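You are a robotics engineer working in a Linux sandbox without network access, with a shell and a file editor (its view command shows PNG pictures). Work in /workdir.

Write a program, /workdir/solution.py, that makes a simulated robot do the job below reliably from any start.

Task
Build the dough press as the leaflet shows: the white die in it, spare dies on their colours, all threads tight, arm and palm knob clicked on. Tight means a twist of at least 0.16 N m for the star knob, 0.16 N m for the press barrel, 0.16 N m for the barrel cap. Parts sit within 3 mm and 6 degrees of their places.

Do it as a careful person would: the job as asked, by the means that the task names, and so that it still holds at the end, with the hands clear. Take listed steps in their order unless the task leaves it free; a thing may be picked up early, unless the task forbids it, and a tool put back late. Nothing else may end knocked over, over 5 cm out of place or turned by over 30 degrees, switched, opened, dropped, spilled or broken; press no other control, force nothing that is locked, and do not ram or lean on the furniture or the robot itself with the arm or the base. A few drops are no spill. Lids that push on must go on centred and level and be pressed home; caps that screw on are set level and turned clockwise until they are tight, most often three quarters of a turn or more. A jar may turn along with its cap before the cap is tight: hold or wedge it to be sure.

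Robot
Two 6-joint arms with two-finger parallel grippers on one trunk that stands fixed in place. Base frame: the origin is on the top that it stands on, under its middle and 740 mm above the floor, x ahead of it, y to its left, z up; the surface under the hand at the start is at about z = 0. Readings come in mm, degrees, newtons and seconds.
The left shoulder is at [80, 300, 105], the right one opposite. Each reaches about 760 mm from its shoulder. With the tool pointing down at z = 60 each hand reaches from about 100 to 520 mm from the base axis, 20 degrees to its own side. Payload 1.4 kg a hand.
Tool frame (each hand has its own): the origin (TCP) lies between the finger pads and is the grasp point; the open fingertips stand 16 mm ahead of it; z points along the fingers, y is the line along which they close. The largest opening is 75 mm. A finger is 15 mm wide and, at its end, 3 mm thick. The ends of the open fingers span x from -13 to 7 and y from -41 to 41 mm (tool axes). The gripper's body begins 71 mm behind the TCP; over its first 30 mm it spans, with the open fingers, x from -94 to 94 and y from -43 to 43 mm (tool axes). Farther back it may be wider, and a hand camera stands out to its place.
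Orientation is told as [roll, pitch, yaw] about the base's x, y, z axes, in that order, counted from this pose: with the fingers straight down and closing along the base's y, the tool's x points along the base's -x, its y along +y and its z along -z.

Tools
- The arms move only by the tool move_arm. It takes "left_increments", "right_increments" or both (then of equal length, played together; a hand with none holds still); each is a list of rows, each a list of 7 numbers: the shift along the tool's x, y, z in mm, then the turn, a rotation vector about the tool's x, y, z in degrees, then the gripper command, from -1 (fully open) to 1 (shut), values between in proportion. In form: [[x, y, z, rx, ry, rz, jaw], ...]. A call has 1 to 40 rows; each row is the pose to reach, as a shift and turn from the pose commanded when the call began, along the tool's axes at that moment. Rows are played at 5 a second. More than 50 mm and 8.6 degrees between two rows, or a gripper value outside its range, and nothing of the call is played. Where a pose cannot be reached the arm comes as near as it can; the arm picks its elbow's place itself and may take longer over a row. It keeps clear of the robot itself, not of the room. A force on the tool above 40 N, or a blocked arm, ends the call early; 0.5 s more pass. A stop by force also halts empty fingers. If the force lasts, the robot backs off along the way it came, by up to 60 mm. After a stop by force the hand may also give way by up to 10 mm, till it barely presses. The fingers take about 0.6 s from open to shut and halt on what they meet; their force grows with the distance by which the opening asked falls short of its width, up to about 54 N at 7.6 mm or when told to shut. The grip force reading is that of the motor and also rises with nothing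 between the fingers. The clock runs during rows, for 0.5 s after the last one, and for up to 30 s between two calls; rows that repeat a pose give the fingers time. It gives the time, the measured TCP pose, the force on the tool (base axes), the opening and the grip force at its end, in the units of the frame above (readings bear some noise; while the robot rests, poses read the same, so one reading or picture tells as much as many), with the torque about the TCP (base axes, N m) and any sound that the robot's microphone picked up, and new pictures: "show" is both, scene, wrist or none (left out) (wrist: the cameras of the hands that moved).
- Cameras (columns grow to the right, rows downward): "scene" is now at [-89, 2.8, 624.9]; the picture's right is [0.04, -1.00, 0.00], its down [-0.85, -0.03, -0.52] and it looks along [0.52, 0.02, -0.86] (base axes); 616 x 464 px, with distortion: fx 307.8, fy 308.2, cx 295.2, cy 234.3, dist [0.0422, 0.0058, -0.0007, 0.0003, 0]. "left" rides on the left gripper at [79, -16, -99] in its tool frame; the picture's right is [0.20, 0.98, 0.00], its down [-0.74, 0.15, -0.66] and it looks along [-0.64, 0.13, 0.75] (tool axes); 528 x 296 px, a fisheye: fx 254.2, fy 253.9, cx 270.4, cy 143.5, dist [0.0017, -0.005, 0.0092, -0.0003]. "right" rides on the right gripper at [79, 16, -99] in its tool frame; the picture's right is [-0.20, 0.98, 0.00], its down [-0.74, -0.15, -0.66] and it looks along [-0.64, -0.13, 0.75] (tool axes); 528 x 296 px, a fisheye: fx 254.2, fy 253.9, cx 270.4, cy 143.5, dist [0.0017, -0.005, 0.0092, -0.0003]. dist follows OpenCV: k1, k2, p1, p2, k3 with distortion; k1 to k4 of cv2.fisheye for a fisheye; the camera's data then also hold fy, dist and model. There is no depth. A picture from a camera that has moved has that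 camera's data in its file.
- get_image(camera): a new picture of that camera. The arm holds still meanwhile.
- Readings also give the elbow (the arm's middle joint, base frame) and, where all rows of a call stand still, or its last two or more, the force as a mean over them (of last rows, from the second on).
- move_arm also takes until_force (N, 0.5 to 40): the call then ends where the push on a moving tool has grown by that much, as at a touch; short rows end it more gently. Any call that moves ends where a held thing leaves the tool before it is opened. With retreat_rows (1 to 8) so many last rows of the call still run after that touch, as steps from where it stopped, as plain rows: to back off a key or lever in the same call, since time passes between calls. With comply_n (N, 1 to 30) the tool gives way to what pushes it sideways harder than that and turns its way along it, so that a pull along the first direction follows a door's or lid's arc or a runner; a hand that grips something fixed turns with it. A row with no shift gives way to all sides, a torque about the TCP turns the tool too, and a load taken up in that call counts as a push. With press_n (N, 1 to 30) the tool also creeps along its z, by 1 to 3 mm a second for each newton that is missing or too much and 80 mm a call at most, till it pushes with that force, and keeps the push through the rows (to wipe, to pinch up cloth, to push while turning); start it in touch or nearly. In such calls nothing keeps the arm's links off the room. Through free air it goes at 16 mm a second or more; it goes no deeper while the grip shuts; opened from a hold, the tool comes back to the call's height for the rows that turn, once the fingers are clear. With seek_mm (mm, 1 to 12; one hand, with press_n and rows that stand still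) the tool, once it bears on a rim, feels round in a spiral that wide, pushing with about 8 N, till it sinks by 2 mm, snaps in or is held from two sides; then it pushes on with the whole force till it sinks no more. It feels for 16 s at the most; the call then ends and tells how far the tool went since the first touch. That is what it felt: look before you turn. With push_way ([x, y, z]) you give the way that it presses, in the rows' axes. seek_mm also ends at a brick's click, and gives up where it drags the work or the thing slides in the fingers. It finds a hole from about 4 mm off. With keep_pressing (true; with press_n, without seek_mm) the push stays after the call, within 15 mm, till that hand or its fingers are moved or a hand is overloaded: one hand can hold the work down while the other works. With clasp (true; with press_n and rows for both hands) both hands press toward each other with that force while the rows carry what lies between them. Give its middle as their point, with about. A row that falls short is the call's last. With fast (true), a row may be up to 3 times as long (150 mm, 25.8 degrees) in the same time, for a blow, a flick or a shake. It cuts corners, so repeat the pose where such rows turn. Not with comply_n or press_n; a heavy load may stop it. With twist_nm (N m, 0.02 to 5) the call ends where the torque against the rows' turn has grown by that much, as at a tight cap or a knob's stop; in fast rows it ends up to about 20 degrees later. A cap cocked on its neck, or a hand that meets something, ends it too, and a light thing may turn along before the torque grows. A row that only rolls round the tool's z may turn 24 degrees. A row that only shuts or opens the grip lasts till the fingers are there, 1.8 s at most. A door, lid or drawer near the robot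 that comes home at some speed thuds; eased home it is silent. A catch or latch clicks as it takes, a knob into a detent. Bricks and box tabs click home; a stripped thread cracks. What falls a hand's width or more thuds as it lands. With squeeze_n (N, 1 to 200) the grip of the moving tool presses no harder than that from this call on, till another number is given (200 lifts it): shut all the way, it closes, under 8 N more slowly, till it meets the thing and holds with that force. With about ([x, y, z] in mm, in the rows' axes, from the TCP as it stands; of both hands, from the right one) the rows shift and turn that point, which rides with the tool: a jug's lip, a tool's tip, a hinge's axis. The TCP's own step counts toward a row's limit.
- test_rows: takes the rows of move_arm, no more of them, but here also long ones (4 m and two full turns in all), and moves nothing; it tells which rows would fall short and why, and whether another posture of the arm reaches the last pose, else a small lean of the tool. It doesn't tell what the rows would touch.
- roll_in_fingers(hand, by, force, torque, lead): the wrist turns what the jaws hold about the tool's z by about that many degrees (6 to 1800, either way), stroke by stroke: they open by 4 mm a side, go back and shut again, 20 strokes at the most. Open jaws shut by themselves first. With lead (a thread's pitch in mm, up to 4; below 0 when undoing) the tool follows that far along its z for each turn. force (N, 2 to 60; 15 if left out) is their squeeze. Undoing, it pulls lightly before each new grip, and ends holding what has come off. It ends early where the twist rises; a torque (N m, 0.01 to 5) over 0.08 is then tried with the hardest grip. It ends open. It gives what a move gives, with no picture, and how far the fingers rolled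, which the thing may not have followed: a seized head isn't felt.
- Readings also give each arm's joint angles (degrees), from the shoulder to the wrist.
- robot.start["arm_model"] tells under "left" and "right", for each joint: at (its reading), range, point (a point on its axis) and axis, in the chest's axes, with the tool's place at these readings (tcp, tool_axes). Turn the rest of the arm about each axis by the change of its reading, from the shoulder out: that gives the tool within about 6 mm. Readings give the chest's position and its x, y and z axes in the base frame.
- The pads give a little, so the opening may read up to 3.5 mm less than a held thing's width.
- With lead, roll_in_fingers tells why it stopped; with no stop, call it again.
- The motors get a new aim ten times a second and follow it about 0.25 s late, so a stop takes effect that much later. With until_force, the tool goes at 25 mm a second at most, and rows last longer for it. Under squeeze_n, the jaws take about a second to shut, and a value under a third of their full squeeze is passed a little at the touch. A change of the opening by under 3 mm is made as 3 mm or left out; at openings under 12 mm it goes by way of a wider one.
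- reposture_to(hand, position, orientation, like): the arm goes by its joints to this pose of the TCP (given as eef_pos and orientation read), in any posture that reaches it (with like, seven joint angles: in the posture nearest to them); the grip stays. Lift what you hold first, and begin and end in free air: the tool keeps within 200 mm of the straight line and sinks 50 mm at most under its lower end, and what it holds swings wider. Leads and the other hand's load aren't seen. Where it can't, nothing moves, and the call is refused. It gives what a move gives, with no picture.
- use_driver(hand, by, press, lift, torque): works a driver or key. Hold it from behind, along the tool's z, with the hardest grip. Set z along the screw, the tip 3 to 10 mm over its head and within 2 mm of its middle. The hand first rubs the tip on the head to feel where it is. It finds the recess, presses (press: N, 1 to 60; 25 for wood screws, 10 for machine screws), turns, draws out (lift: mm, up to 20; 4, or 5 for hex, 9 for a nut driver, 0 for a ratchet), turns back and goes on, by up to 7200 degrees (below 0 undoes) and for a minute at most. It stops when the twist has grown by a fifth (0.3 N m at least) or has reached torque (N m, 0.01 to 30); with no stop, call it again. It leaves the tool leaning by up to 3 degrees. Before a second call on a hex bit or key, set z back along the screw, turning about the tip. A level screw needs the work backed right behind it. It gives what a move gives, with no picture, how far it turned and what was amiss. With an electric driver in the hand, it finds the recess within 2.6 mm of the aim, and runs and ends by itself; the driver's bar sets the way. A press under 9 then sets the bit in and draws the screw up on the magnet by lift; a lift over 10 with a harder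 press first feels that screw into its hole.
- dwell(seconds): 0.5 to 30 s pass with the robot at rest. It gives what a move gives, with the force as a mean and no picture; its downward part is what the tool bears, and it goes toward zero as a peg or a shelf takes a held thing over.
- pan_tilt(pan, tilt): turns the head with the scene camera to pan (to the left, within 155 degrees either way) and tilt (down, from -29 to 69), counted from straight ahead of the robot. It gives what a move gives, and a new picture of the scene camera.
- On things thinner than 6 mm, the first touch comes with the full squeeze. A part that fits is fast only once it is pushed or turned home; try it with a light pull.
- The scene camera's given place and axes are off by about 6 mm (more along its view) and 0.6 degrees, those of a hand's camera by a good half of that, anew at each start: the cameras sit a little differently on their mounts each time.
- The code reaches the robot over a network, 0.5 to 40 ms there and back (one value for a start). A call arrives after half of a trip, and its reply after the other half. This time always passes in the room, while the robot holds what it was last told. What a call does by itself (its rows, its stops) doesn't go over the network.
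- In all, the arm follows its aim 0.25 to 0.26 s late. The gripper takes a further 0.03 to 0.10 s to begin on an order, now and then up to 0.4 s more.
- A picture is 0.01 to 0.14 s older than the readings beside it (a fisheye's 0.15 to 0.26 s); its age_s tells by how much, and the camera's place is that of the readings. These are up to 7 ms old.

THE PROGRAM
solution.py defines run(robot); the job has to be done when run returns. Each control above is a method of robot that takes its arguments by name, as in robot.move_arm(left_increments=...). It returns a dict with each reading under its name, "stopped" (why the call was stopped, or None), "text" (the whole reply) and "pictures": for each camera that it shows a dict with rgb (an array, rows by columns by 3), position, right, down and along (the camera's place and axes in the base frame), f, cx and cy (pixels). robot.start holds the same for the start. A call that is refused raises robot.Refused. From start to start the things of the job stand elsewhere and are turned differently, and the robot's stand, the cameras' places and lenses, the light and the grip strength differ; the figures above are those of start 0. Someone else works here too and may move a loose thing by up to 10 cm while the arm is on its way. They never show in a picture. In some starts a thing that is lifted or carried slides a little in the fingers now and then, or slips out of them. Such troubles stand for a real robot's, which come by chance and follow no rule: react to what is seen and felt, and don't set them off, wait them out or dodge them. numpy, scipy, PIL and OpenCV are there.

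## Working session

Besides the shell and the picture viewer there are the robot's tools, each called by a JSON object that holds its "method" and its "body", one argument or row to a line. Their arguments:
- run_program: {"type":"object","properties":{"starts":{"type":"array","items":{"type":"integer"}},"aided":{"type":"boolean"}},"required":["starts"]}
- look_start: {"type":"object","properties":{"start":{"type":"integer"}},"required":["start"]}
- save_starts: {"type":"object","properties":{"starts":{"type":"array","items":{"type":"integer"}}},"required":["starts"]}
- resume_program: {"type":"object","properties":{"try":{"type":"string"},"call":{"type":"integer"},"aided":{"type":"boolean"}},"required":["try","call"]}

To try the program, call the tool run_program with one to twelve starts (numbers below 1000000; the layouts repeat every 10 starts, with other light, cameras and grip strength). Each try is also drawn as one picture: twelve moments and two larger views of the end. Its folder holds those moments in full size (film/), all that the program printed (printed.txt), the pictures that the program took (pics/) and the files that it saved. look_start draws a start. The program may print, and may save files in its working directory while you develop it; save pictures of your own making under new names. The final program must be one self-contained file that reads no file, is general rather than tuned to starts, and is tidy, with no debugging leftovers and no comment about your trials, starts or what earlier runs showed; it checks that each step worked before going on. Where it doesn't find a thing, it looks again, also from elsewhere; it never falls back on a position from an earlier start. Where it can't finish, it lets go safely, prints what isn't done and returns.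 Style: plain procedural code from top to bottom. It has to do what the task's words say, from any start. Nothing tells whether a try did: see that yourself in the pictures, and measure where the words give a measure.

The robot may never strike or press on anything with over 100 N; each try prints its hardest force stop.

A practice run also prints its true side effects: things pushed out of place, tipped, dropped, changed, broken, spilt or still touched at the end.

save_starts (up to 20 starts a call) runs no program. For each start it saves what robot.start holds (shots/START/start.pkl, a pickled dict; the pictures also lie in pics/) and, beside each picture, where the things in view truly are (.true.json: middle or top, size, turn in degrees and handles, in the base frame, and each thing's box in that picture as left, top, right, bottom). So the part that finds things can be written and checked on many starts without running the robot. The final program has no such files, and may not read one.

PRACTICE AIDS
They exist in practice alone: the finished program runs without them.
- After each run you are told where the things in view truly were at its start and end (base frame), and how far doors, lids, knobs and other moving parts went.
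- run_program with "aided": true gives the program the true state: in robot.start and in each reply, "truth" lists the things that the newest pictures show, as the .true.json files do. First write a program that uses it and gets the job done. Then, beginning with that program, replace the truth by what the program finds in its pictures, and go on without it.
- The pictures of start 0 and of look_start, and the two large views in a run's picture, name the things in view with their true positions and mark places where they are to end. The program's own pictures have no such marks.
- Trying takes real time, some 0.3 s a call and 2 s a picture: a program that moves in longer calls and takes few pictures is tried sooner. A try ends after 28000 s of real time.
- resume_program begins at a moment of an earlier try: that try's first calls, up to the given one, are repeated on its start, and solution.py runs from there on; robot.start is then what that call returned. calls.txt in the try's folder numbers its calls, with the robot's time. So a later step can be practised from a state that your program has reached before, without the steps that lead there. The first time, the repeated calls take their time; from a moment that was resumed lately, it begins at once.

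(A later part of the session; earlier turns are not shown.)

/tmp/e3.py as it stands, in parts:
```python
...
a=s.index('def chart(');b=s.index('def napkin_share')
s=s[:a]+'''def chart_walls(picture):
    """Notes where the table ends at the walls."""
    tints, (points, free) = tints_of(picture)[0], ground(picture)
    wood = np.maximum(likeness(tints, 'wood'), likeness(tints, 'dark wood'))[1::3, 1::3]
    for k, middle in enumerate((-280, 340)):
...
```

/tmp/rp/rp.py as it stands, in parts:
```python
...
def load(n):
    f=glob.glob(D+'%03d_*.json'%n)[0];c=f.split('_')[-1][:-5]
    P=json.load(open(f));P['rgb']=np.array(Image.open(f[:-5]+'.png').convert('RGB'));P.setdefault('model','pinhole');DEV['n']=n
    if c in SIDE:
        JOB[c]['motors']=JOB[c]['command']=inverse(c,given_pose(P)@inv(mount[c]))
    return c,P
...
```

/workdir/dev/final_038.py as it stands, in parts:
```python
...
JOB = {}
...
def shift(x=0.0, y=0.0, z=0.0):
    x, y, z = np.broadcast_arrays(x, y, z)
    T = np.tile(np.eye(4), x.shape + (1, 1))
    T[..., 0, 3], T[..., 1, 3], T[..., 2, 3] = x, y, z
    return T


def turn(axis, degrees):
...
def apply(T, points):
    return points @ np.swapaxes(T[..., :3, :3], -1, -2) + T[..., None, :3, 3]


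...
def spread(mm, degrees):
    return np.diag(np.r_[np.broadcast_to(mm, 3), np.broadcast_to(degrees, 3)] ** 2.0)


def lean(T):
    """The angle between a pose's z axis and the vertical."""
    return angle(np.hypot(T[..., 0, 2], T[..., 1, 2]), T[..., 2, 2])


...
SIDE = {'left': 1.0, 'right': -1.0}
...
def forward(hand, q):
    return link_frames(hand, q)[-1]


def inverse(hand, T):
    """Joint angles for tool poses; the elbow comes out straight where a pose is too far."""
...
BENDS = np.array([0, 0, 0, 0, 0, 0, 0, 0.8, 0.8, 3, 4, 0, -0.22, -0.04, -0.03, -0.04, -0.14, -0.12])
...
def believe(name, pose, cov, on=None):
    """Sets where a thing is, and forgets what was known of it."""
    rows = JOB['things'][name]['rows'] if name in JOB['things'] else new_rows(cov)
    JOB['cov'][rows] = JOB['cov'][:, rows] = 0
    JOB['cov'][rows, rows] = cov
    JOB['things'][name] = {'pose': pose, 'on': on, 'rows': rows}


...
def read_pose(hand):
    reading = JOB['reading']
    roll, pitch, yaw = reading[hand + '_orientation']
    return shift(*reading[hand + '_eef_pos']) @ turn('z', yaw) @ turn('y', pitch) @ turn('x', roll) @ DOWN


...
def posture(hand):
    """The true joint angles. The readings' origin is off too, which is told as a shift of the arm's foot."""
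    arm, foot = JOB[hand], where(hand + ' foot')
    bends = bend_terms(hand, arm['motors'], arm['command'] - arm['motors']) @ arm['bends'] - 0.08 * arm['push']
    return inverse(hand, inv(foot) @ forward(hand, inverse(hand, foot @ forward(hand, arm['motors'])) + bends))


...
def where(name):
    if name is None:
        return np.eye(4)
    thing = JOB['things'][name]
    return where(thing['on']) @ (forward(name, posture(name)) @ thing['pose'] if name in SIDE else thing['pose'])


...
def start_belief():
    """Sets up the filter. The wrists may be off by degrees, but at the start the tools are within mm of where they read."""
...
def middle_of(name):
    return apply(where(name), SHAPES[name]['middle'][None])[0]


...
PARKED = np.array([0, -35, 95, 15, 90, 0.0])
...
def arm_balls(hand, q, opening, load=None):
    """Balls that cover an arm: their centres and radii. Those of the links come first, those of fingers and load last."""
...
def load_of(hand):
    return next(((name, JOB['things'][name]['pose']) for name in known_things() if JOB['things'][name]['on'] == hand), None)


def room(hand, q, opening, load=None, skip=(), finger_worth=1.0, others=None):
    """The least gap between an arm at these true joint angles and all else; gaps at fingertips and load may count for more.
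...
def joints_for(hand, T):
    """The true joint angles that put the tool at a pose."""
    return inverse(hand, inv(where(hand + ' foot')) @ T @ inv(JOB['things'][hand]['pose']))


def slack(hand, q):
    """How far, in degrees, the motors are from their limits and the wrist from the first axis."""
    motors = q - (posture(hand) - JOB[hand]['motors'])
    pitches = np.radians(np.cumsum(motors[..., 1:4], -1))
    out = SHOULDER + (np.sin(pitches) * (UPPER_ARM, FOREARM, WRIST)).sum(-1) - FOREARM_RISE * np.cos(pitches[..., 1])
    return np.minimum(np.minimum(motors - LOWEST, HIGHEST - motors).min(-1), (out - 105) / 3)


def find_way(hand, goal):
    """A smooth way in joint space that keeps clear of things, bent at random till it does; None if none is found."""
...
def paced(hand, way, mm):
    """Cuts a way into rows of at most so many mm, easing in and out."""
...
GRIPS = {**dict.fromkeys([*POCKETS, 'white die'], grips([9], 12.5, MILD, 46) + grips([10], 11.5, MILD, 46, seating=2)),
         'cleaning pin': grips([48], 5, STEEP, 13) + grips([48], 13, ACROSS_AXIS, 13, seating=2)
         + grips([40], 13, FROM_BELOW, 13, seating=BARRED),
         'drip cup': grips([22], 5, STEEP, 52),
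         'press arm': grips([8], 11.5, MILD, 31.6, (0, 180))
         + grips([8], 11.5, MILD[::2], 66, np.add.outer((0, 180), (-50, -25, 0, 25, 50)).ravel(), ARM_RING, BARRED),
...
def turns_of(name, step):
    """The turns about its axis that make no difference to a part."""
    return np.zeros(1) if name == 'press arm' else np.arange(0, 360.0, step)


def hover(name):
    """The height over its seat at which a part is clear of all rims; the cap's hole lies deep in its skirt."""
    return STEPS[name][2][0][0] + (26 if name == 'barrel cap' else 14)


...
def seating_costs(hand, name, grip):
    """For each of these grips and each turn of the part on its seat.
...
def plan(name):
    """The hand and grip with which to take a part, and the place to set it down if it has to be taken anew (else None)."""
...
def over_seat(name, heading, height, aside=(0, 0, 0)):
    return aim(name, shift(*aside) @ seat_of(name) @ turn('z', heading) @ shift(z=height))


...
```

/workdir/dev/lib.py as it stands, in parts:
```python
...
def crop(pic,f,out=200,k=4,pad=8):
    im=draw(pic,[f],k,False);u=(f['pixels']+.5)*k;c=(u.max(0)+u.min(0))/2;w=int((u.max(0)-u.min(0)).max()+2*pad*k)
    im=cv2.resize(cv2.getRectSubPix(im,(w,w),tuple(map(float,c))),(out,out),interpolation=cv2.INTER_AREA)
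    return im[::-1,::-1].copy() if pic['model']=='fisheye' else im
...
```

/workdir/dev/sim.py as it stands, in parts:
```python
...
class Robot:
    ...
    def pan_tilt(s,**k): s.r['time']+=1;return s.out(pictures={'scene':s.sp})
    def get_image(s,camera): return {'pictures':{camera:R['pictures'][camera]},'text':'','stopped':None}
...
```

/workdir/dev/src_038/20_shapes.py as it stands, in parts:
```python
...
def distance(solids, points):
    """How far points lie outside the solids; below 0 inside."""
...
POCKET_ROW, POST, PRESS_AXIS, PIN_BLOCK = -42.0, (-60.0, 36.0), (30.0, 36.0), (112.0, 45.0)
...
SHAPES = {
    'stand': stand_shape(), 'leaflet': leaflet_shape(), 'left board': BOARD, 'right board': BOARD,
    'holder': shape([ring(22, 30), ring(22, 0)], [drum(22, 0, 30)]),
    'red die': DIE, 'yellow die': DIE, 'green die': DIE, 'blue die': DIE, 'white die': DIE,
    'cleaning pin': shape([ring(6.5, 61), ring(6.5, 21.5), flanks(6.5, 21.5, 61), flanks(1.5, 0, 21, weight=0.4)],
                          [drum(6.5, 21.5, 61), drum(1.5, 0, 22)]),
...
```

```bash
cd /workdir/runs/040_start358; grep -n -v "move_arm$\|get_image$\|reposture_to$\|test_rows$" calls.txt | head -20; ls film; ls pics | grep png | head -150 | tr '\n' ' '
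```

```text
5:5 10.0 s pan_tilt
6:6 27.9 s pan_tilt
40:40 84.4 s pan_tilt
41:41 87.6 s pan_tilt
74:74 135.8 s pan_tilt
75:75 139.3 s pan_tilt
143:143 249.0 s pan_tilt
144:144 252.8 s pan_tilt
00_0s.png
01_47s.png
02_113s.png
03_168s.png
04_249s.png
05_416s.png
06_505s.png
07_703s.png
08_823s.png
09_1014s.png
10_1280s.png
11_1303s.png
000_left.png 000_right.png 000_scene.png 006_scene.png 007_scene.png 011_scene.png 012_right.png 014_scene.png 015_right.png 020_scene.png 021_left.png 023_scene.png 024_left.png 025_scene.png 028_left.png 031_left.png 048_scene.png 049_scene.png 055_left.png 056_right.png 059_left.png 060_right.png 064_left.png 065_right.png 068_left.png 069_right.png 071_left.png 072_right.png 074_left.png 075_right.png 088_scene.png 089_scene.png 095_left.png 096_right.png 098_left.png 099_right.png 103_left.png 104_right.png 106_left.png 107_right.png 109_left.png 110_right.png 113_left.png 114_right.png 118_left.png 119_right.png 120_scene.png 125_left.png 135_left.png 136_right.png 138_left.png 139_right.png 142_left.png 143_right.png 147_left.png 148_right.png 149_scene.png 152_left.png 165_scene.png 166_scene.png 169_left.png 172_left.png 185_left.png 186_right.png 188_left.png 189_right.png 192_left.png 193_right.png 198_left.png 199_right.png 200_scene.png 204_left.png 212_left.png 213_right.png 214_scene.png 216_left.png 217_right.png 221_left.png 222_right.png 226_left.png 227_right.png 228_scene.png 231_left.png 241_left.png 242_right.png 244_left.png 245_right.png 249_left.png 250_right.png 254_left.png 255_right.png 256_scene.png 260_left.png 270_left.png 271_right.png 273_left.png 274_right.png 278_left.png 279_right.png 283_left.png 284_right.png 285_scene.png 288_right.png 291_right.png 299_right.png 308_left.png 319_left.png 320_right.png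 322_left.png 323_right.png 327_left.png 328_right.png 330_left.png 332_right.png 334_left.png 335_right.png 343_left.png 344_right.png 345_scene.png 348_right.png 351_right.png 358_right.png 368_left.png 377_left.png 378_right.png 381_left.png 382_right.png 385_left.png 386_right.png 389_left.png 390_right.png 458_left.png 459_right.png 460_left.png 462_right.png 463_scene.png 467_left.png 476_left.png 477_right.png 479_left.png 480_right.png 484_left.png 485_right.png 489_left.png 490_right.png 491_scene.png 494_right.png 497_right.png 506_right.png 507_left.png 
```

View /workdir/runs/040_start358/film.png

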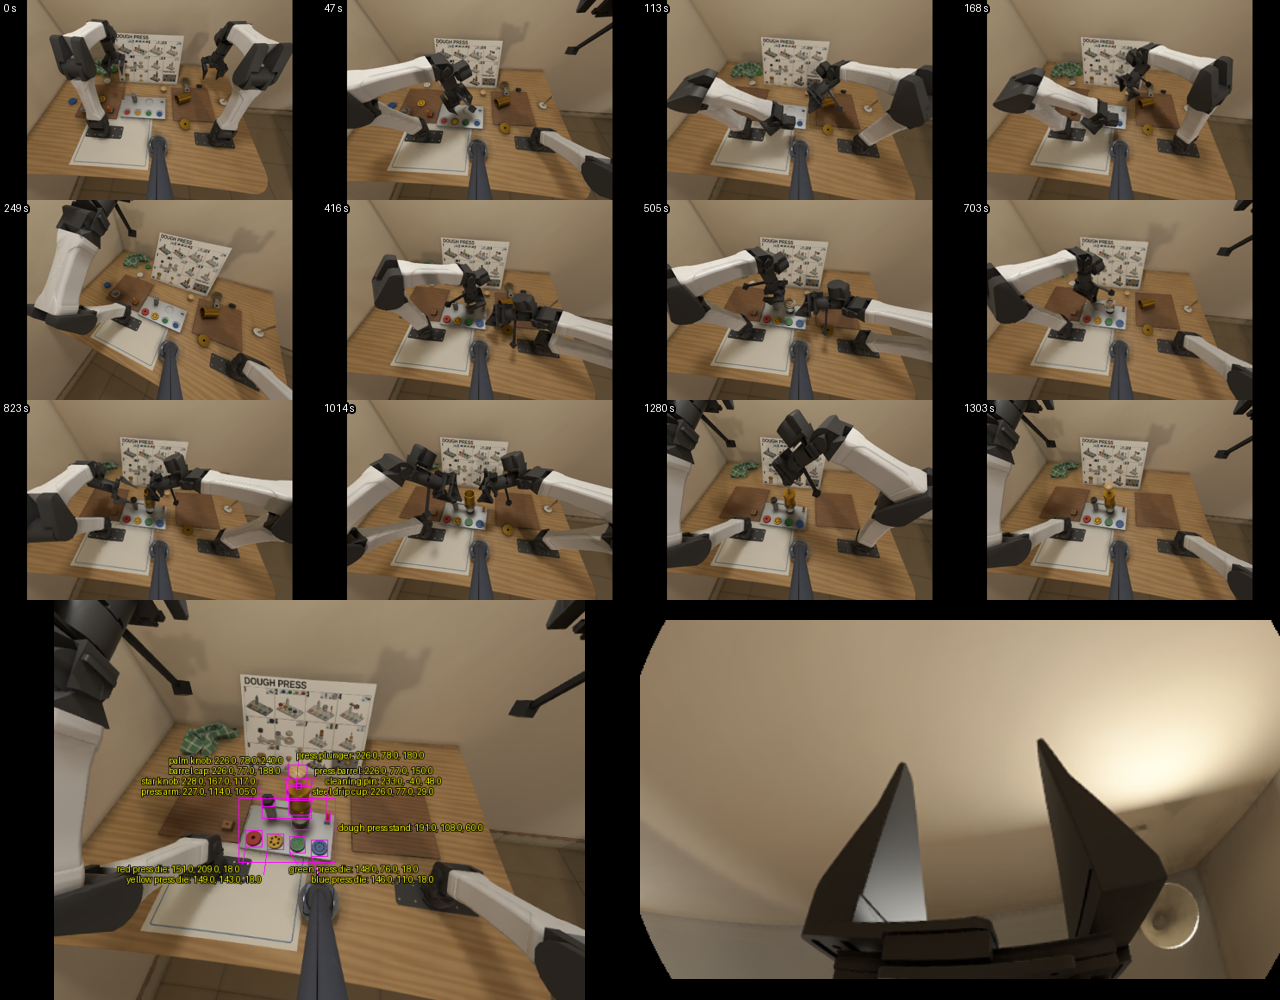

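```bash
cd /workdir/runs/040_start358; sed -n 1,80p calls.txt | tr '\n' ';'; cd pics; python3 -c "
from PIL import Image, ImageDraw
names=['007_scene','011_scene','014_scene','020_scene','023_scene','025_scene','049_scene','089_scene']
W=Image.new('RGB',(4*400,2*320))
for k,n in enumerate(names):
    im=Image.open(n+'.png').convert('RGB').crop((130,110,430,350)).resize((400,320),Image.BICUBIC);ImageDraw.Draw(im).text((3,3),n,fill='yellow');W.paste(im,(400*(k%4),320*(k//4)))
W.save('/tmp/a.png')
"
```

```text
1 2.9 s reposture_to;2 5.5 s move_arm;3 6.2 s reposture_to;4 8.8 s move_arm;5 10.0 s pan_tilt;6 27.9 s pan_tilt;7 30.0 s reposture_to;8 33.5 s move_arm;9 33.6 s get_image;10 34.9 s get_image;11 38.3 s move_arm;12 38.3 s get_image;13 38.6 s get_image;14 42.3 s move_arm;15 43.1 s reposture_to;16 46.5 s move_arm;17 46.5 s get_image;18 46.8 s get_image;19 50.0 s move_arm;20 50.0 s get_image;21 50.3 s get_image;22 50.5 s get_image;23 56.4 s move_arm;24 56.4 s get_image;25 57.9 s test_rows;26 59.8 s move_arm;27 59.9 s get_image;28 61.4 s move_arm;29 62.9 s move_arm;30 64.3 s move_arm;31 65.2 s move_arm;32 66.2 s move_arm;33 67.8 s move_arm;34 69.4 s move_arm;35 76.3 s move_arm;36 77.0 s reposture_to;37 77.8 s move_arm;38 79.1 s move_arm;39 83.1 s move_arm;40 84.4 s pan_tilt;41 87.6 s pan_tilt;42 92.5 s reposture_to;43 96.8 s move_arm;44 97.8 s reposture_to;45 101.3 s move_arm;46 101.3 s get_image;47 101.4 s get_image;48 104.8 s move_arm;49 104.8 s get_image;50 104.9 s get_image;51 106.7 s move_arm;52 107.7 s move_arm;53 110.0 s move_arm;54 110.0 s get_image;55 110.1 s get_image;56 112.7 s move_arm;57 112.8 s get_image;58 112.8 s get_image;59 115.5 s move_arm;60 115.5 s get_image;61 115.6 s get_image;62 118.5 s move_arm;63 118.5 s get_image;64 118.6 s get_image;65 120.4 s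 move_arm;66 121.1 s move_arm;67 121.9 s move_arm;68 122.6 s move_arm;69 125.7 s move_arm;70 126.4 s reposture_to;71 127.2 s move_arm;72 128.7 s move_arm;73 134.6 s move_arm;74 135.8 s pan_tilt;75 139.3 s pan_tilt;76 142.9 s reposture_to;77 147.9 s move_arm;78 148.9 s reposture_to;79 152.4 s move_arm;80 152.4 s get_image;
```

View /tmp/a.png

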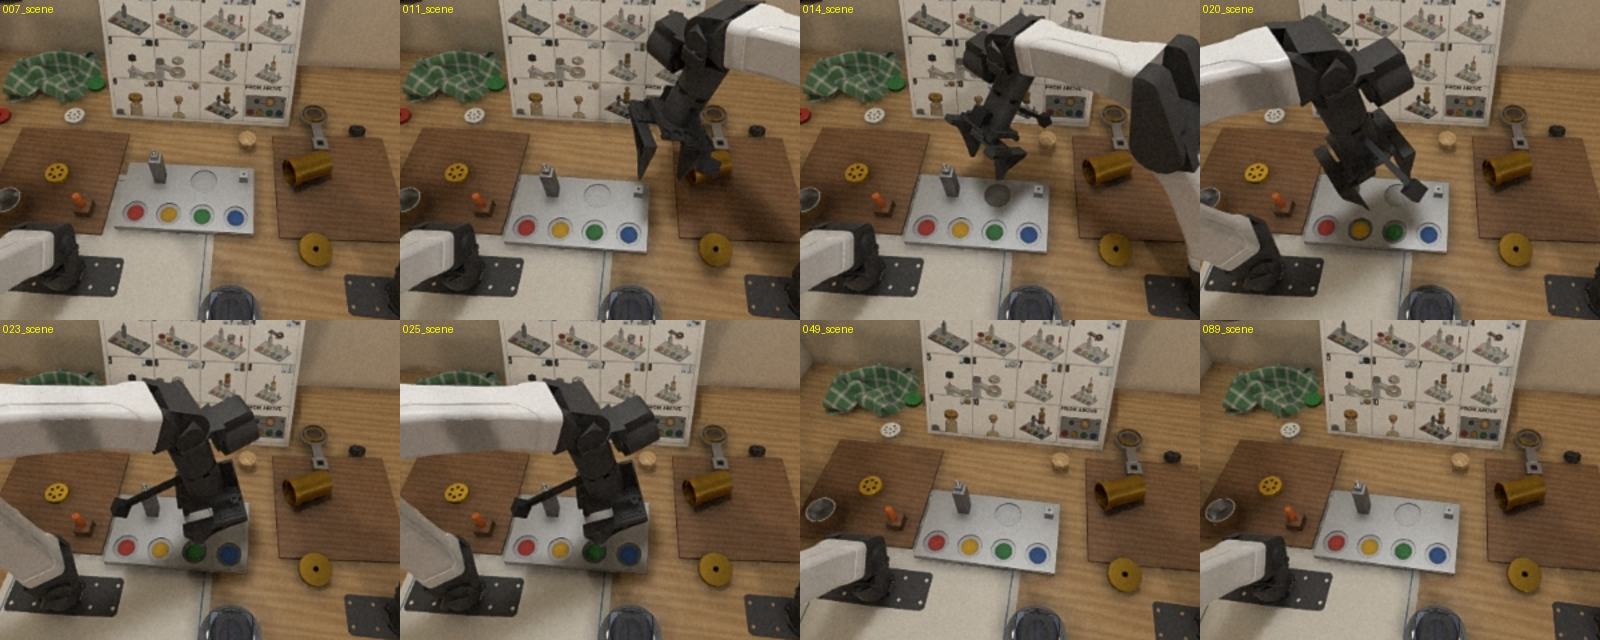

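```bash
cd /workdir; cmp solution.py dev/final_038.py && cat > solution.py <<'EOF'
def run(robot):
    print(robot.start['text'])
    for camera in ('scene', 'left'):
        robot.get_image(camera=camera)
    robot.pan_tilt(pan=55, tilt=62)
EOF
```

```text
(no output)
```

{"method": "resume_program", "body": {
  "try": "040_start358",
  "call": 35
}}

```text
start 358: the program ran to its end; ended at 78 s after 3 calls; force stops 1, the hardest at 41 N; side effects: press die red is still touched; picture: runs/041_start358/film.png
truly, at the start (base frame, mm): dough press stand middle [225.0, 99.0, 60.0], turned -89.0 degrees; green press die middle [536.0, 373.0, 7.0], turned -10.0 degrees; white press die middle [425.0, 395.0, 6.0], turned 105.0 degrees; red press die middle [413.0, 569.0, 6.0], turned -165.0 degrees; blue press die middle [237.0, 564.0, 6.0], turned -79.0 degrees; yellow press die middle [260.0, 379.0, 14.0], turned 180.0 degrees; steel drip cup middle [180.0, 439.0, 25.0], turned 180.0 degrees; cleaning pin middle [183.0, 297.0, 39.0], turned 180.0 degrees; press plunger middle [302.0, -404.0, 58.0], turned -141.0 degrees; press arm middle [427.0, -177.0, 16.0], turned 3.0 degrees; star knob middle [420.0, -269.0, 13.0], turned 124.0 degrees; press barrel middle [298.0, -143.0, 37.0], turned -65.0 degrees; barrel cap middle [131.0, -150.0, 13.0], turned -69.0 degrees; palm knob middle [372.0, -18.0, 17.0], turned 97.0 degrees; press parts board middle [281.0, -206.0, 4.0], turned -88.0 degrees; die board middle [260.0, 379.0, 15.0], turned -90.0 degrees
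truly, at the end (base frame, mm): dough press stand middle [192.0, 109.0, 60.0], turned -90.0 degrees; green press die middle [536.0, 373.0, 7.0], turned -10.0 degrees; white press die middle [425.0, 395.0, 6.0], turned 105.0 degrees; red press die middle [222.0, 183.0, 114.0], turned 172.0 degrees; blue press die middle [237.0, 564.0, 6.0], turned -79.0 degrees; yellow press die middle [260.0, 379.0, 14.0], turned 180.0 degrees; steel drip cup middle [180.0, 439.0, 25.0], turned 180.0 degrees; cleaning pin middle [183.0, 297.0, 39.0], turned 180.0 degrees; press arm middle [427.0, -177.0, 16.0], turned 3.0 degrees; star knob middle [420.0, -269.0, 13.0], turned 124.0 degrees; press barrel middle [298.0, -143.0, 37.0], turned -65.0 degrees; barrel cap middle [131.0, -150.0, 13.0], turned -69.0 degrees; palm knob middle [372.0, -18.0, 17.0], turned 97.0 degrees; die board middle [260.0, 379.0, 15.0], turned -90.0 degrees; dough press leaflet middle [527.0, 95.0, 133.0], turned -90.0 degrees; press parts board middle [281.0, -206.0, 4.0], turned -88.0 degrees
time: 76.3
left_eef_pos: [220.7, 186.3, 121.6]
left_orientation: [19.0, 4.1, -93.1]
left_wrist_force: [-0.7, -0.4, -2.2]
left_wrist_torque: [-0.04, -0.04, 0.05]
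left_opening: 44.0
left_grip_force: 55.7
left_joint angles: [58.0, -19.2, 0.0, 124.3, 67.0, 107.8, -37.0]
left_elbow: [24.0, 357.0, 353.8]
right_eef_pos: [347.8, -299.2, 516.7]
right_orientation: [174.4, -74.6, -174.2]
right_wrist_force: [-1.0, 0.6, 0.3]
right_wrist_torque: [-0.05, 0.0, 0.01]
right_opening: 75.2
right_grip_force: 0.1
right_joint angles: [-0.2, -36.0, 0.0, 95.2, 15.5, 89.7, 1.6]
right_elbow: [-74.9, -299.1, 319.1]
left joints allow a turn about the tool's z of: [80.0, -170.0]
chest position: [0.0, 0.1, 104.9]
chest axes: [[1.0, 0.0, 0.0], [0.0, 1.0, 0.0], [0.0, 0.0, 1.0]]
head pan, tilt: [4.3, 57.1]
stops so far: 1, the hardest at 41 N
stopped in row 23 (left hand): the force on the tool passed its limit at 41 N (the readings are from after the stop); the commanded pose is now the measured one
```

```bash
cd /workdir; cp dev/final_038.py solution.py; ls -t runs | head -2; ls runs/$(ls -t runs | head -1)/pics
```

```text
041_start358
040_start356
046_scene.json
046_scene.png
047_left.json
047_left.png
048_scene.json
048_scene.png
```

```bash
cd /workdir/runs/041_start358/pics; python3 -c "
from PIL import Image
a,b,c=[Image.open(n+'.png').convert('RGB') for n in ('046_scene','047_left','048_scene')]
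W=Image.new('RGB',(1400,1000));W.paste(a.crop((100,100,400,400)).resize((700,700),Image.BICUBIC),(0,0));W.paste(c.crop((180,40,520,380)).resize((700,700),Image.BICUBIC),(700,0));W.paste(b,(0,700));W.save('/tmp/a.png')
"; sed -n 25,131p /workdir/src/10_geometry.py | grep -n -A45 "SIDE ="
```

```text
59:SIDE = {'left': 1.0, 'right': -1.0}
60-SHOULDER, UPPER_ARM, FOREARM, FOREARM_RISE, WRIST, PALM, FINGER_OFFSET = 20.0, 264.0, 245.0, 60.0, 74.0, 166.1, 44.3
61-LOWEST = np.array([-95.0, -60.0, 26.0, -80.0, 15.0, -112.0])
62-HIGHEST = np.array([125.0, 105.0, 165.0, 83.0, 165.0, 112.0])
63-
64-
65-def link_frames(hand, q):
66-    """The frames of the six joints and of the tool."""
67-    s, q = SIDE[hand], np.asarray(q, float)
68-    steps = (shift(60, 300 * s, 105) @ turn('z', -s * q[..., 0]), shift(SHOULDER) @ turn('y', q[..., 1]),
69-             shift(z=UPPER_ARM) @ turn('y', q[..., 2]), shift(-FOREARM_RISE, 0, FOREARM) @ turn('y', q[..., 3]),
70-             shift(z=WRIST) @ turn('x', s * (90 - q[..., 4])), turn('z', -s * q[..., 5]), shift(FINGER_OFFSET, 0, PALM))
71-    return list(itertools.accumulate(steps, np.matmul))
72-
73-
74-def forward(hand, q):
75-    return link_frames(hand, q)[-1]
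76-
77-
78-def inverse(hand, T):
79-    """Joint angles for tool poses; the elbow comes out straight where a pose is too far."""
80-    s = SIDE[hand]
81-    T = shift(-60, -300 * s, -105) @ T @ shift(-FINGER_OFFSET, 0, -PALM)
82-    swing = angle(T[..., 1, 3], T[..., 0, 3])
83-    T = shift(-SHOULDER) @ turn('z', -swing) @ T
84-    pitch = angle(T[..., 0, 2], T[..., 2, 2]) % 360
85-    aside = -np.degrees(np.arcsin(np.clip(T[..., 1, 2], -1, 1)))
86-    rest = turn('x', -aside) @ turn('y', -pitch) @ T
87-    x = T[..., 0, 3] - WRIST * np.sin(np.radians(pitch))
88-    z = T[..., 2, 3] - WRIST * np.cos(np.radians(pitch))
89-    length = np.hypot(FOREARM, FOREARM_RISE)
90-    bend = np.arccos(np.clip((x * x + z * z - UPPER_ARM ** 2 - length ** 2) / (2 * UPPER_ARM * length), -1, 1))
91-    upper = angle(x, z) - angle(length * np.sin(bend), UPPER_ARM + length * np.cos(bend))
92-    elbow = np.degrees(bend) + angle(FOREARM_RISE, FOREARM)
93-    return np.stack([-s * swing, upper, elbow, pitch - upper - elbow, 90 - s * aside,
94-                     -s * angle(rest[..., 1, 0], rest[..., 0, 0])], -1)
95-
96-
97-def joint_twists(hand, q):
98-    """The tool's twist in the base frame per degree of each joint, and each joint's lever to the hand's weight."""
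99-    frames = link_frames(hand, q)
100-    s = SIDE[hand]
101-    axes = np.array([F[:3, k] * sign for F, k, sign in zip(frames, (2, 1, 1, 1, 0, 2), (-s, 1, 1, 1, -s, -s))])
102-    points = np.array([F[:3, 3] for F in frames[:6]])
103-    weight = apply(frames[-1], np.array([[-20.0, 0, -85]]))
104-    levers = (axes * np.cross(weight - points, [0, 0, -0.001])).sum(1)
```

View /tmp/a.png

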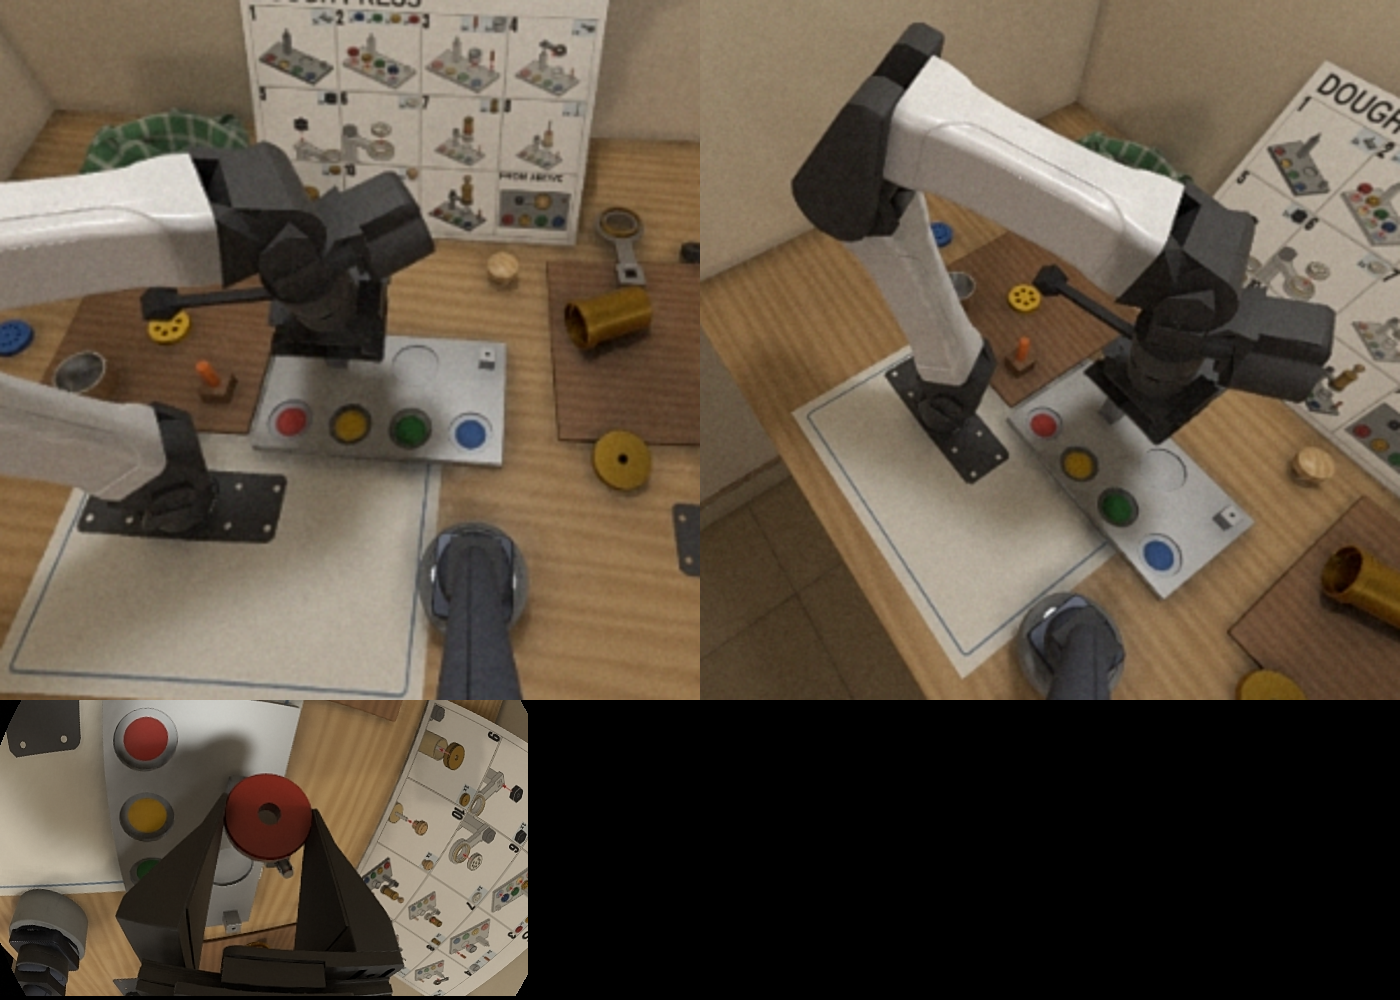

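```bash
mkdir -p /tmp/rp && cd /tmp/rp && cat > w.py <<'EOF'
import json,glob,os,pickle,sys,time
exec(open(sys.argv[1]).read())
np.set_printoptions(precision=0,suppress=True,linewidth=200)
S=pickle.load(open('/workdir/shots/343/start.pkl','rb'))
JOB.update(robot=None,reading=dict(S))
start_belief()
for h in SIDE:
    JOB[h]['motors']=JOB[h]['command']=PARKED.copy();JOB[h]['bends']=BENDS.copy()
believe('stand',shift(192,109,0)@turn('z',-90),spread(1,1))
believe('leaflet',shift(527,95,0),spread(1,1))
believe('left board',shift(260,379,0)@turn('z',-90),spread(1,1))
believe('cleaning pin',shift(183,297,8.5),spread(1,1))
believe('drip cup',shift(180,439,8),spread(1,1))
believe('yellow die',shift(260,379,8),spread(1,1))
believe('blue die',shift(237,564,0),spread(1,1))
believe('red die',shift(413,569,0),spread(1,1))
JOB['walls']=np.array([640.,700.])
body_cost=lambda *a:0
hand,grip,place=plan('red die');print(hand,place,grip['cost'])
q=joints_for(hand,shift(z=30)@where('red die')@grip['pose']);JOB[hand]['motors']=JOB[hand]['command']=q
believe('red die',inv(grip['pose']),spread(1,1),hand);JOB['reading']['left_opening']=44
costs=seating_costs(hand,'red die',grip['pose'][None])[0];heading=turns_of('red die',10)[costs.argmin()]
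goal=joints_for(hand,over_seat('red die',heading,hover('red die')));print(q,goal,costs.min(),slack(hand,goal),room(hand,goal,44,load_of(hand)))
for t in range(5):
    t0=time.process_time();way=find_way(hand,goal)
    if way is None: print('none');continue
    fine=np.stack([np.interp(np.linspace(0,len(way)-1,5*len(way)),np.arange(len(way)),j) for j in way.T],1)
    print('%.1fs'%(time.process_time()-t0),'rows',len(paced(hand,way,46)),'gaps',room(hand,way,44,load_of(hand))[-20:],'fine',room(hand,fine,44,load_of(hand))[8:-8].min().round())
    if t==0:
        for x,g in list(zip(way,room(hand,way,44,load_of(hand))))[-16:]: print(x,forward(hand,x)[:3,3],round(g))
EOF
OMP_NUM_THREADS=1 python3 w.py /workdir/dev/final_038.py; grep -n "^DIE\|^POST\|'stand':" -A3 /workdir/src/20_shapes.py | head -40
```

```text
left None 0.16000000000000003
[-28.  41.  69.  71. 100. -88.] [ 68. -17. 138.  66.  96. -42.] 2.499374593280527 16.637346949213565 14.500147376262237
1.5s rows 22 gaps [60. 60. 60. 60. 60. 60. 60. 60. 60. 60. 60. 60. 60. 60. 51. 43. 31. 24. 20. 15.] fine 21.0
[ 32.  -4.  93.  65.  64. -55.] [315.  95. 204.] 60
[ 37.  -6.  94.  65.  64. -55.] [290.  77. 211.] 60
[ 42.  -8.  95.  65.  64. -54.] [266.  63. 216.] 60
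[ 46. -11.  97.  65.  65. -54.] [242.  55. 218.] 60
[ 50. -13.  98.  66.  66. -53.] [220.  51. 217.] 60
[ 54. -15. 100.  66.  67. -52.] [202.  51. 213.] 60
[ 57. -16. 103.  66.  69. -51.] [186.  55. 206.] 60
[ 60. -17. 106.  66.  71. -50.] [174.  61. 195.] 60
[ 62. -18. 109.  66.  74. -49.] [165.  70. 180.] 60
[ 64. -19. 112.  66.  76. -48.] [158.  82. 163.] 60
[ 65. -19. 116.  66.  79. -47.] [154.  96. 144.] 51
[ 66. -19. 120.  66.  82. -46.] [152. 112. 124.] 43
[ 67. -19. 124.  66.  86. -45.] [151. 132. 104.] 31
[ 68. -18. 129.  66.  89. -44.] [150. 155.  84.] 24
[ 68. -18. 133.  66.  93. -43.] [149. 179.  67.] 20
[ 68. -17. 138.  66.  96. -42.] [148. 206.  52.] 15
1.6s rows 18 gaps [60. 60. 60. 60. 60. 60. 60. 60. 60. 60. 60. 60. 56. 48. 40. 33. 25. 19. 17. 15.] fine 18.0
1.4s rows 31 gaps [60. 60. 60. 60. 60. 60. 60. 60. 60. 60. 60. 60. 60. 60. 60. 60. 59. 30. 17. 15.] fine 25.0
1.5s rows 30 gaps [60. 60. 60. 60. 60. 60. 60. 60. 60. 60. 60. 60. 60. 60. 60. 60. 48. 22. 17. 15.] fine 19.0
1.7s rows 23 gaps [47. 49. 53. 56. 60. 60. 60. 60. 60. 60. 60. 60. 60. 60. 60. 60. 40. 21. 15. 15.] fine 15.0
135:DIE = shape([ring(22.6, 11.1), ring(22.5, 0.5, weight=0.7), flanks(23, 2, 10)], [drum(22.5, 0.5, 11.1)])
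136-BOARD = shape([outline(corners(125, 125), 8, gap=6)], [prism(corners(125, 125), 0, 8)])
137-SHAPES = {
138:    'stand': stand_shape(), 'leaflet': leaflet_shape(), 'left board': BOARD, 'right board': BOARD,
139-    'holder': shape([ring(22, 30), ring(22, 0)], [drum(22, 0, 30)]),
140-    'red die': DIE, 'yellow die': DIE, 'green die': DIE, 'blue die': DIE, 'white die': DIE,
141-    'cleaning pin': shape([ring(6.5, 61), ring(6.5, 21.5), flanks(6.5, 21.5, 61), flanks(1.5, 0, 21, weight=0.4)],
```

```bash
cd /tmp/rp && cat >> w.py <<'EOF'
JOB['reading'].update(left_eef_pos=[220.7, 186.3, 121.6],left_orientation=[19.0, 4.1, -93.1])
JOB['left']['motors']=JOB['left']['command']=inverse('left',read_pose('left'))
believe('red die',inv(where('left'))@shift(222,183,114)@turn('x',0)@shift(z=-6),spread(1,1),'left')
print('stop',JOB['left']['motors'],where('left')[:3,3],'post',apply(where('stand'),np.array([[*POST,120.]])))
for style in (3,4,5):
    believe('red die',inv(GRIPS['red die'][style]['pose']),spread(1,1),'left')
    c,r=arm_balls('left',posture('left'),44,load_of('left'))
    d=distance(SHAPES['stand']['solids'],apply(inv(where('stand')),c))-r
    print(middle_of('red die'),round(lean(where('red die'))),'room',room('left',posture('left'),44,load_of('left')),d.argmin(),len(d),d.min(),c[d.argmin()])
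EOF
sed -i 's/^for t in range(5):/for t in range(0):/' w.py; OMP_NUM_THREADS=1 python3 w.py /workdir/dev/final_038.py; grep -n "def stand_shape" -A28 /workdir/src/20_shapes.py; grep -n "^def distance" -A14 /workdir/src/*.py; grep -n "^def shape" -A12 /workdir/src/*.py; grep -n "^def ring" -A10 /workdir/src/*.py
```

```text
left None 0.16000000000000003
[-28.  41.  69.  71. 100. -88.] [ 68. -17. 138.  66.  96. -42.] 2.499374593280527 16.637346949213565 14.500147376262237
stop [ 58. -19. 124.  67. 108. -37.] [220. 187. 120.] post [[228. 169. 120.]]
[225. 187. 105.] 20 room -1.8661840370481286 82 108 -1.8661840370481286 [227. 164. 103.]
[225. 188. 105.] 20 room -3.258043228475792 82 108 -3.258043228475792 [229. 165. 100.]
[225. 188. 106.] 24 room -4.8278663295221875 82 108 -4.8278663295221875 [230. 167.  96.]
89:def stand_shape():
90-    edges = [outline(corners(134, 74), PLATE_TOP, 0.7, 5), ring(27.1, PLATE_TOP, *PRESS_AXIS),
91-             ring(2.3, BLOCK_TOP, *PIN_BLOCK), flanks(3.75, TENON_TOP, STUD_TOP - 2, *POST)]
92-    solids = [prism(corners(134, 74), 0, PLATE_TOP), drum(27.1, POCKET_FLOOR, 30, *PRESS_AXIS, -1)]
93-    for x in POCKETS.values():
94-        edges += [ring(16.8, 12.1, x, POCKET_ROW, 2), ring(23.85, PLATE_TOP, x, POCKET_ROW)]
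95-        solids.append(drum(23.85, POCKET_FLOOR, 30, x, POCKET_ROW, -1))
96-    for place, half, z0, z1 in ((POST, 11.5, PLATE_TOP, POST_TOP), (POST, 6.85, POST_TOP, TENON_TOP),
97-                                (PIN_BLOCK, 8.85, PLATE_TOP, BLOCK_TOP)):
98-        square = corners(half, half, *place)
99-        edges += [uprights(square, z0, z1), outline(square, z1), outline(square, z0, 0.5)]
100-        solids.append(prism(square, 0, z1))
101-    return shape(edges, solids + [drum(3.75, 0, STUD_TOP, *POST)])
102-
103-
104-def arm_shape():
105-    block, bar = corners(15.8, 15.8), corners(21.5, 10.8, 37.3)
106-    edges = [ring(26.8, 19.7, 90), ring(23.4, 19.7, 90), ring(26.8, 11.5, 90), ring(33, 11.5, 90), ring(33, 0, 90, 0, 0.5),
107-             ring(18.7, 14.8, 90), ring(23.4, 14.8, 90, 0, 0.5), ring(18.7, 0, 90, 0, 0.5), outline(block, 11.5, 1.5),
108-             outline(block, 0, 0.7), uprights(block, 0, 11.5, 0.5), outline(corners(7.35, 7.35), 11.5, 2, 2.5)]
109-    edges += [line((15.8, y, z), (59, y, z), weight) for y in (10.8, -10.8) for z, weight in ((11.3, 1.5), (0.5, 0.7))]
110-    solids = [drum(33, 0, 11.5, 90), drum(26.8, 0, 19.7, 90), prism(block, 0, 11.5), prism(bar, 0.5, 11.3),
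111-              drum(23.4, 14.8, 30, 90, 0, -1), drum(18.7, -1, 30, 90, 0, -1), prism(corners(7.35, 7.35), -1, 30, -1)]
112-    return shape(edges, solids)
113-
114-
115-def hand_shape(opening):
116-    edges, solids = [], [prism(corners(54, 50, -42), -130, -66)]
117-    for s in (1, -1):
/workdir/src/20_shapes.py:53:def distance(solids, points):
/workdir/src/20_shapes.py-54-    """How far points lie outside the solids; below 0 inside."""
/workdir/src/20_shapes.py-55-    out = np.full(points.shape[:-1], np.inf)
/workdir/src/20_shapes.py-56-    for sign, planes, cylinder in solids:
/workdir/src/20_shapes.py-57-        d = (points @ planes[:, :3].T + planes[:, 3]).max(-1)
/workdir/src/20_shapes.py-58-        if cylinder:
/workdir/src/20_shapes.py-59-            d = np.maximum(d, np.hypot(points[..., 0] - cylinder[0], points[..., 1] - cylinder[1]) - cylinder[2])
/workdir/src/20_shapes.py-60-        out = np.minimum(out, d) if sign > 0 else np.maximum(out, -d)
/workdir/src/20_shapes.py-61-    return out
/workdir/src/20_shapes.py-62-
/workdir/src/20_shapes.py-63-
/workdir/src/20_shapes.py-64-def blocked(solids, points, eye, grown):
/workdir/src/20_shapes.py-65-    """Which points the solids, grown by so much, hide from the eye."""
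/workdir/src/20_shapes.py-66-    way = unit(eye - points)
/workdir/src/20_shapes.py-67-    probes = []
/workdir/src/20_shapes.py:46:def shape(edges, solids):
/workdir/src/20_shapes.py-47-    edges = np.vstack(edges)
/workdir/src/20_shapes.py-48-    middle = (edges[:, :3].min(0) + edges[:, :3].max(0)) / 2
/workdir/src/20_shapes.py-49-    size = (norm(edges[:, :3] - middle, axis=1) + abs(edges[:, 6])).max()
/workdir/src/20_shapes.py-50-    return {'edges': edges, 'solids': solids, 'middle': middle, 'size': size, 'hides itself': True}
/workdir/src/20_shapes.py-51-
/workdir/src/20_shapes.py-52-
/workdir/src/20_shapes.py-53-def distance(solids, points):
/workdir/src/20_shapes.py-54-    """How far points lie outside the solids; below 0 inside."""
/workdir/src/20_shapes.py-55-    out = np.full(points.shape[:-1], np.inf)
/workdir/src/20_shapes.py-56-    for sign, planes, cylinder in solids:
/workdir/src/20_shapes.py-57-        d = (points @ planes[:, :3].T + planes[:, 3]).max(-1)
/workdir/src/20_shapes.py-58-        if cylinder:
/workdir/src/20_shapes.py:5:def ring(r, z, x=0.0, y=0.0, weight=1.0):
/workdir/src/20_shapes.py-6-    a = np.linspace(0, 2 * np.pi, int(max(12, 2.2 * r)), endpoint=False)
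/workdir/src/20_shapes.py-7-    c, s, o = np.cos(a), np.sin(a), np.zeros_like(a)
/workdir/src/20_shapes.py-8-    return np.c_[x + r * c, y + r * s, z + o, -s, c, o, o, o + weight]
/workdir/src/20_shapes.py-9-
/workdir/src/20_shapes.py-10-
/workdir/src/20_shapes.py-11-def line(p, q, weight=1.0, radius=0.0, gap=3.0):
/workdir/src/20_shapes.py-12-    p, q = np.array(p, float), np.array(q, float)
/workdir/src/20_shapes.py-13-    n = int(max(2, norm(q - p) / gap))
/workdir/src/20_shapes.py-14-    along = (np.arange(n)[:, None] + 0.5) / n
/workdir/src/20_shapes.py-15-    return np.c_[p + along * (q - p), np.tile(unit(q - p), (n, 1)), np.full(n, radius), np.full(n, weight)]
```

```bash
cd /tmp/rp && python3 - <<'EOF'
s=open('w.py').read()
s=s[:s.index('for t in range(0):')]+'''
CHANCE=np.random.default_rng(int(sys.argv[2]))
out=[]
for t in range(int(sys.argv[3])):
    heading=turns_of('red die',10)[np.argsort(costs)[t%5]]
    goal=joints_for(hand,over_seat('red die',heading,hover('red die')))
    t0=time.process_time();way=find_way(hand,goal);dt=time.process_time()-t0
    if way is None: out.append('none');continue
    fine=np.stack([np.interp(np.linspace(0,len(way)-1,300),np.arange(len(way)),j) for j in way.T],1)
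    step=norm(np.diff(forward(hand,way)[:,:3,3],axis=0),axis=1).max()
    g=room(hand,fine,44,load_of(hand));i=g.argmin()
    print('%.1fs rows %d step %.0f coarse %.0f fine %.0f at'%(dt,len(paced(hand,way,46)),step,room(hand,way,44,load_of(hand)).min(),g.min()),forward(hand,fine[i])[:3,3])
'''
open('m.py','w').write(s)
EOF
(OMP_NUM_THREADS=1 python3 m.py /workdir/dev/final_038.py 1 22 > m1.txt &  OMP_NUM_THREADS=1 python3 m.py /workdir/dev/final_038.py 2 22 > m2.txt; wait); cat m1.txt m2.txt
```

```text
left None 0.16000000000000003
[-28.  41.  69.  71. 100. -88.] [ 68. -17. 138.  66.  96. -42.] 2.499374593280527 16.637346949213565 14.500147376262237
2.5s rows 24 step 49 coarse 10 fine 6 at [184. 211.  88.]
8.1s rows 22 step 47 coarse 13 fine 11 at [162. 214.  77.]
1.8s rows 20 step 28 coarse 14 fine 14 at [148. 206.  52.]
1.5s rows 20 step 54 coarse 2 fine 2 at [149. 206.  52.]
1.7s rows 21 step 35 coarse 10 fine 10 at [148. 206.  52.]
1.6s rows 22 step 39 coarse 15 fine 15 at [148. 206.  52.]
7.9s rows 31 step 71 coarse 13 fine 10 at [183. 152. 123.]
1.7s rows 21 step 41 coarse 14 fine 14 at [148. 206.  52.]
1.7s rows 22 step 66 coarse 2 fine 2 at [149. 206.  52.]
1.8s rows 27 step 75 coarse 10 fine 10 at [148. 206.  52.]
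2.2s rows 18 step 47 coarse 15 fine 14 at [158. 206.  69.]
2.7s rows 22 step 34 coarse 12 fine 10 at [173. 208.  91.]
2.0s rows 25 step 54 coarse 14 fine 14 at [148. 206.  52.]
1.7s rows 18 step 44 coarse 2 fine 2 at [149. 206.  52.]
2.7s rows 16 step 33 coarse 10 fine 10 at [148. 206.  52.]
2.6s rows 20 step 32 coarse 15 fine 14 at [164. 214.  80.]
1.7s rows 28 step 52 coarse 13 fine 13 at [149. 206.  52.]
1.7s rows 21 step 38 coarse 14 fine 14 at [148. 206.  52.]
2.3s rows 20 step 30 coarse 2 fine 2 at [149. 206.  52.]
1.7s rows 21 step 33 coarse 10 fine 10 at [148. 206.  52.]
1.7s rows 21 step 31 coarse 15 fine 15 at [148. 206.  52.]
1.6s rows 21 step 38 coarse 13 fine 13 at [149. 206.  52.]
left None 0.16000000000000003
[-28.  41.  69.  71. 100. -88.] [ 68. -17. 138.  66.  96. -42.] 2.499374593280527 16.637346949213565 14.500147376262237
1.8s rows 22 step 42 coarse 15 fine 15 at [148. 206.  52.]
2.1s rows 34 step 78 coarse 13 fine 11 at [162. 172.  63.]
1.7s rows 20 step 29 coarse 14 fine 14 at [148. 206.  52.]
3.3s rows 18 step 34 coarse 2 fine 2 at [170. 197.  83.]
1.7s rows 16 step 25 coarse 10 fine 10 at [148. 206.  52.]
1.6s rows 20 step 39 coarse 15 fine 15 at [148. 206.  52.]
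1.7s rows 23 step 47 coarse 13 fine 13 at [149. 206.  52.]
1.8s rows 25 step 52 coarse 14 fine 14 at [148. 206.  52.]
1.8s rows 28 step 83 coarse 2 fine -3 at [192. 153.  92.]
1.8s rows 20 step 33 coarse 10 fine 10 at [148. 206.  52.]
1.7s rows 20 step 36 coarse 15 fine 15 at [148. 206.  52.]
2.1s rows 32 step 57 coarse 13 fine 11 at [160. 184.  63.]
1.7s rows 20 step 37 coarse 14 fine 14 at [148. 206.  52.]
1.6s rows 21 step 33 coarse 2 fine 2 at [149. 206.  52.]
1.6s rows 22 step 33 coarse 10 fine 10 at [148. 206.  52.]
2.6s rows 17 step 40 coarse 15 fine 14 at [165. 213.  79.]
2.5s rows 16 step 30 coarse 13 fine 13 at [149. 206.  52.]
1.7s rows 20 step 41 coarse 14 fine 14 at [148. 206.  52.]
1.6s rows 24 step 49 coarse 2 fine 2 at [149. 206.  52.]
1.8s rows 21 step 41 coarse 10 fine 10 at [148. 206.  52.]
5.6s rows 28 step 60 coarse 10 fine 1 at [199. 173. 136.]
2.1s rows 25 step 64 coarse 13 fine 13 at [149. 206.  52.]
```

```bash
cd /workdir; cmp solution.py dev/final_038.py && echo same; wc solution.py; cat dev/src/50_room.py
```

```text
same
  2101  13548 103288 solution.pycat: dev/src/50_room.py: No such file or directory
```

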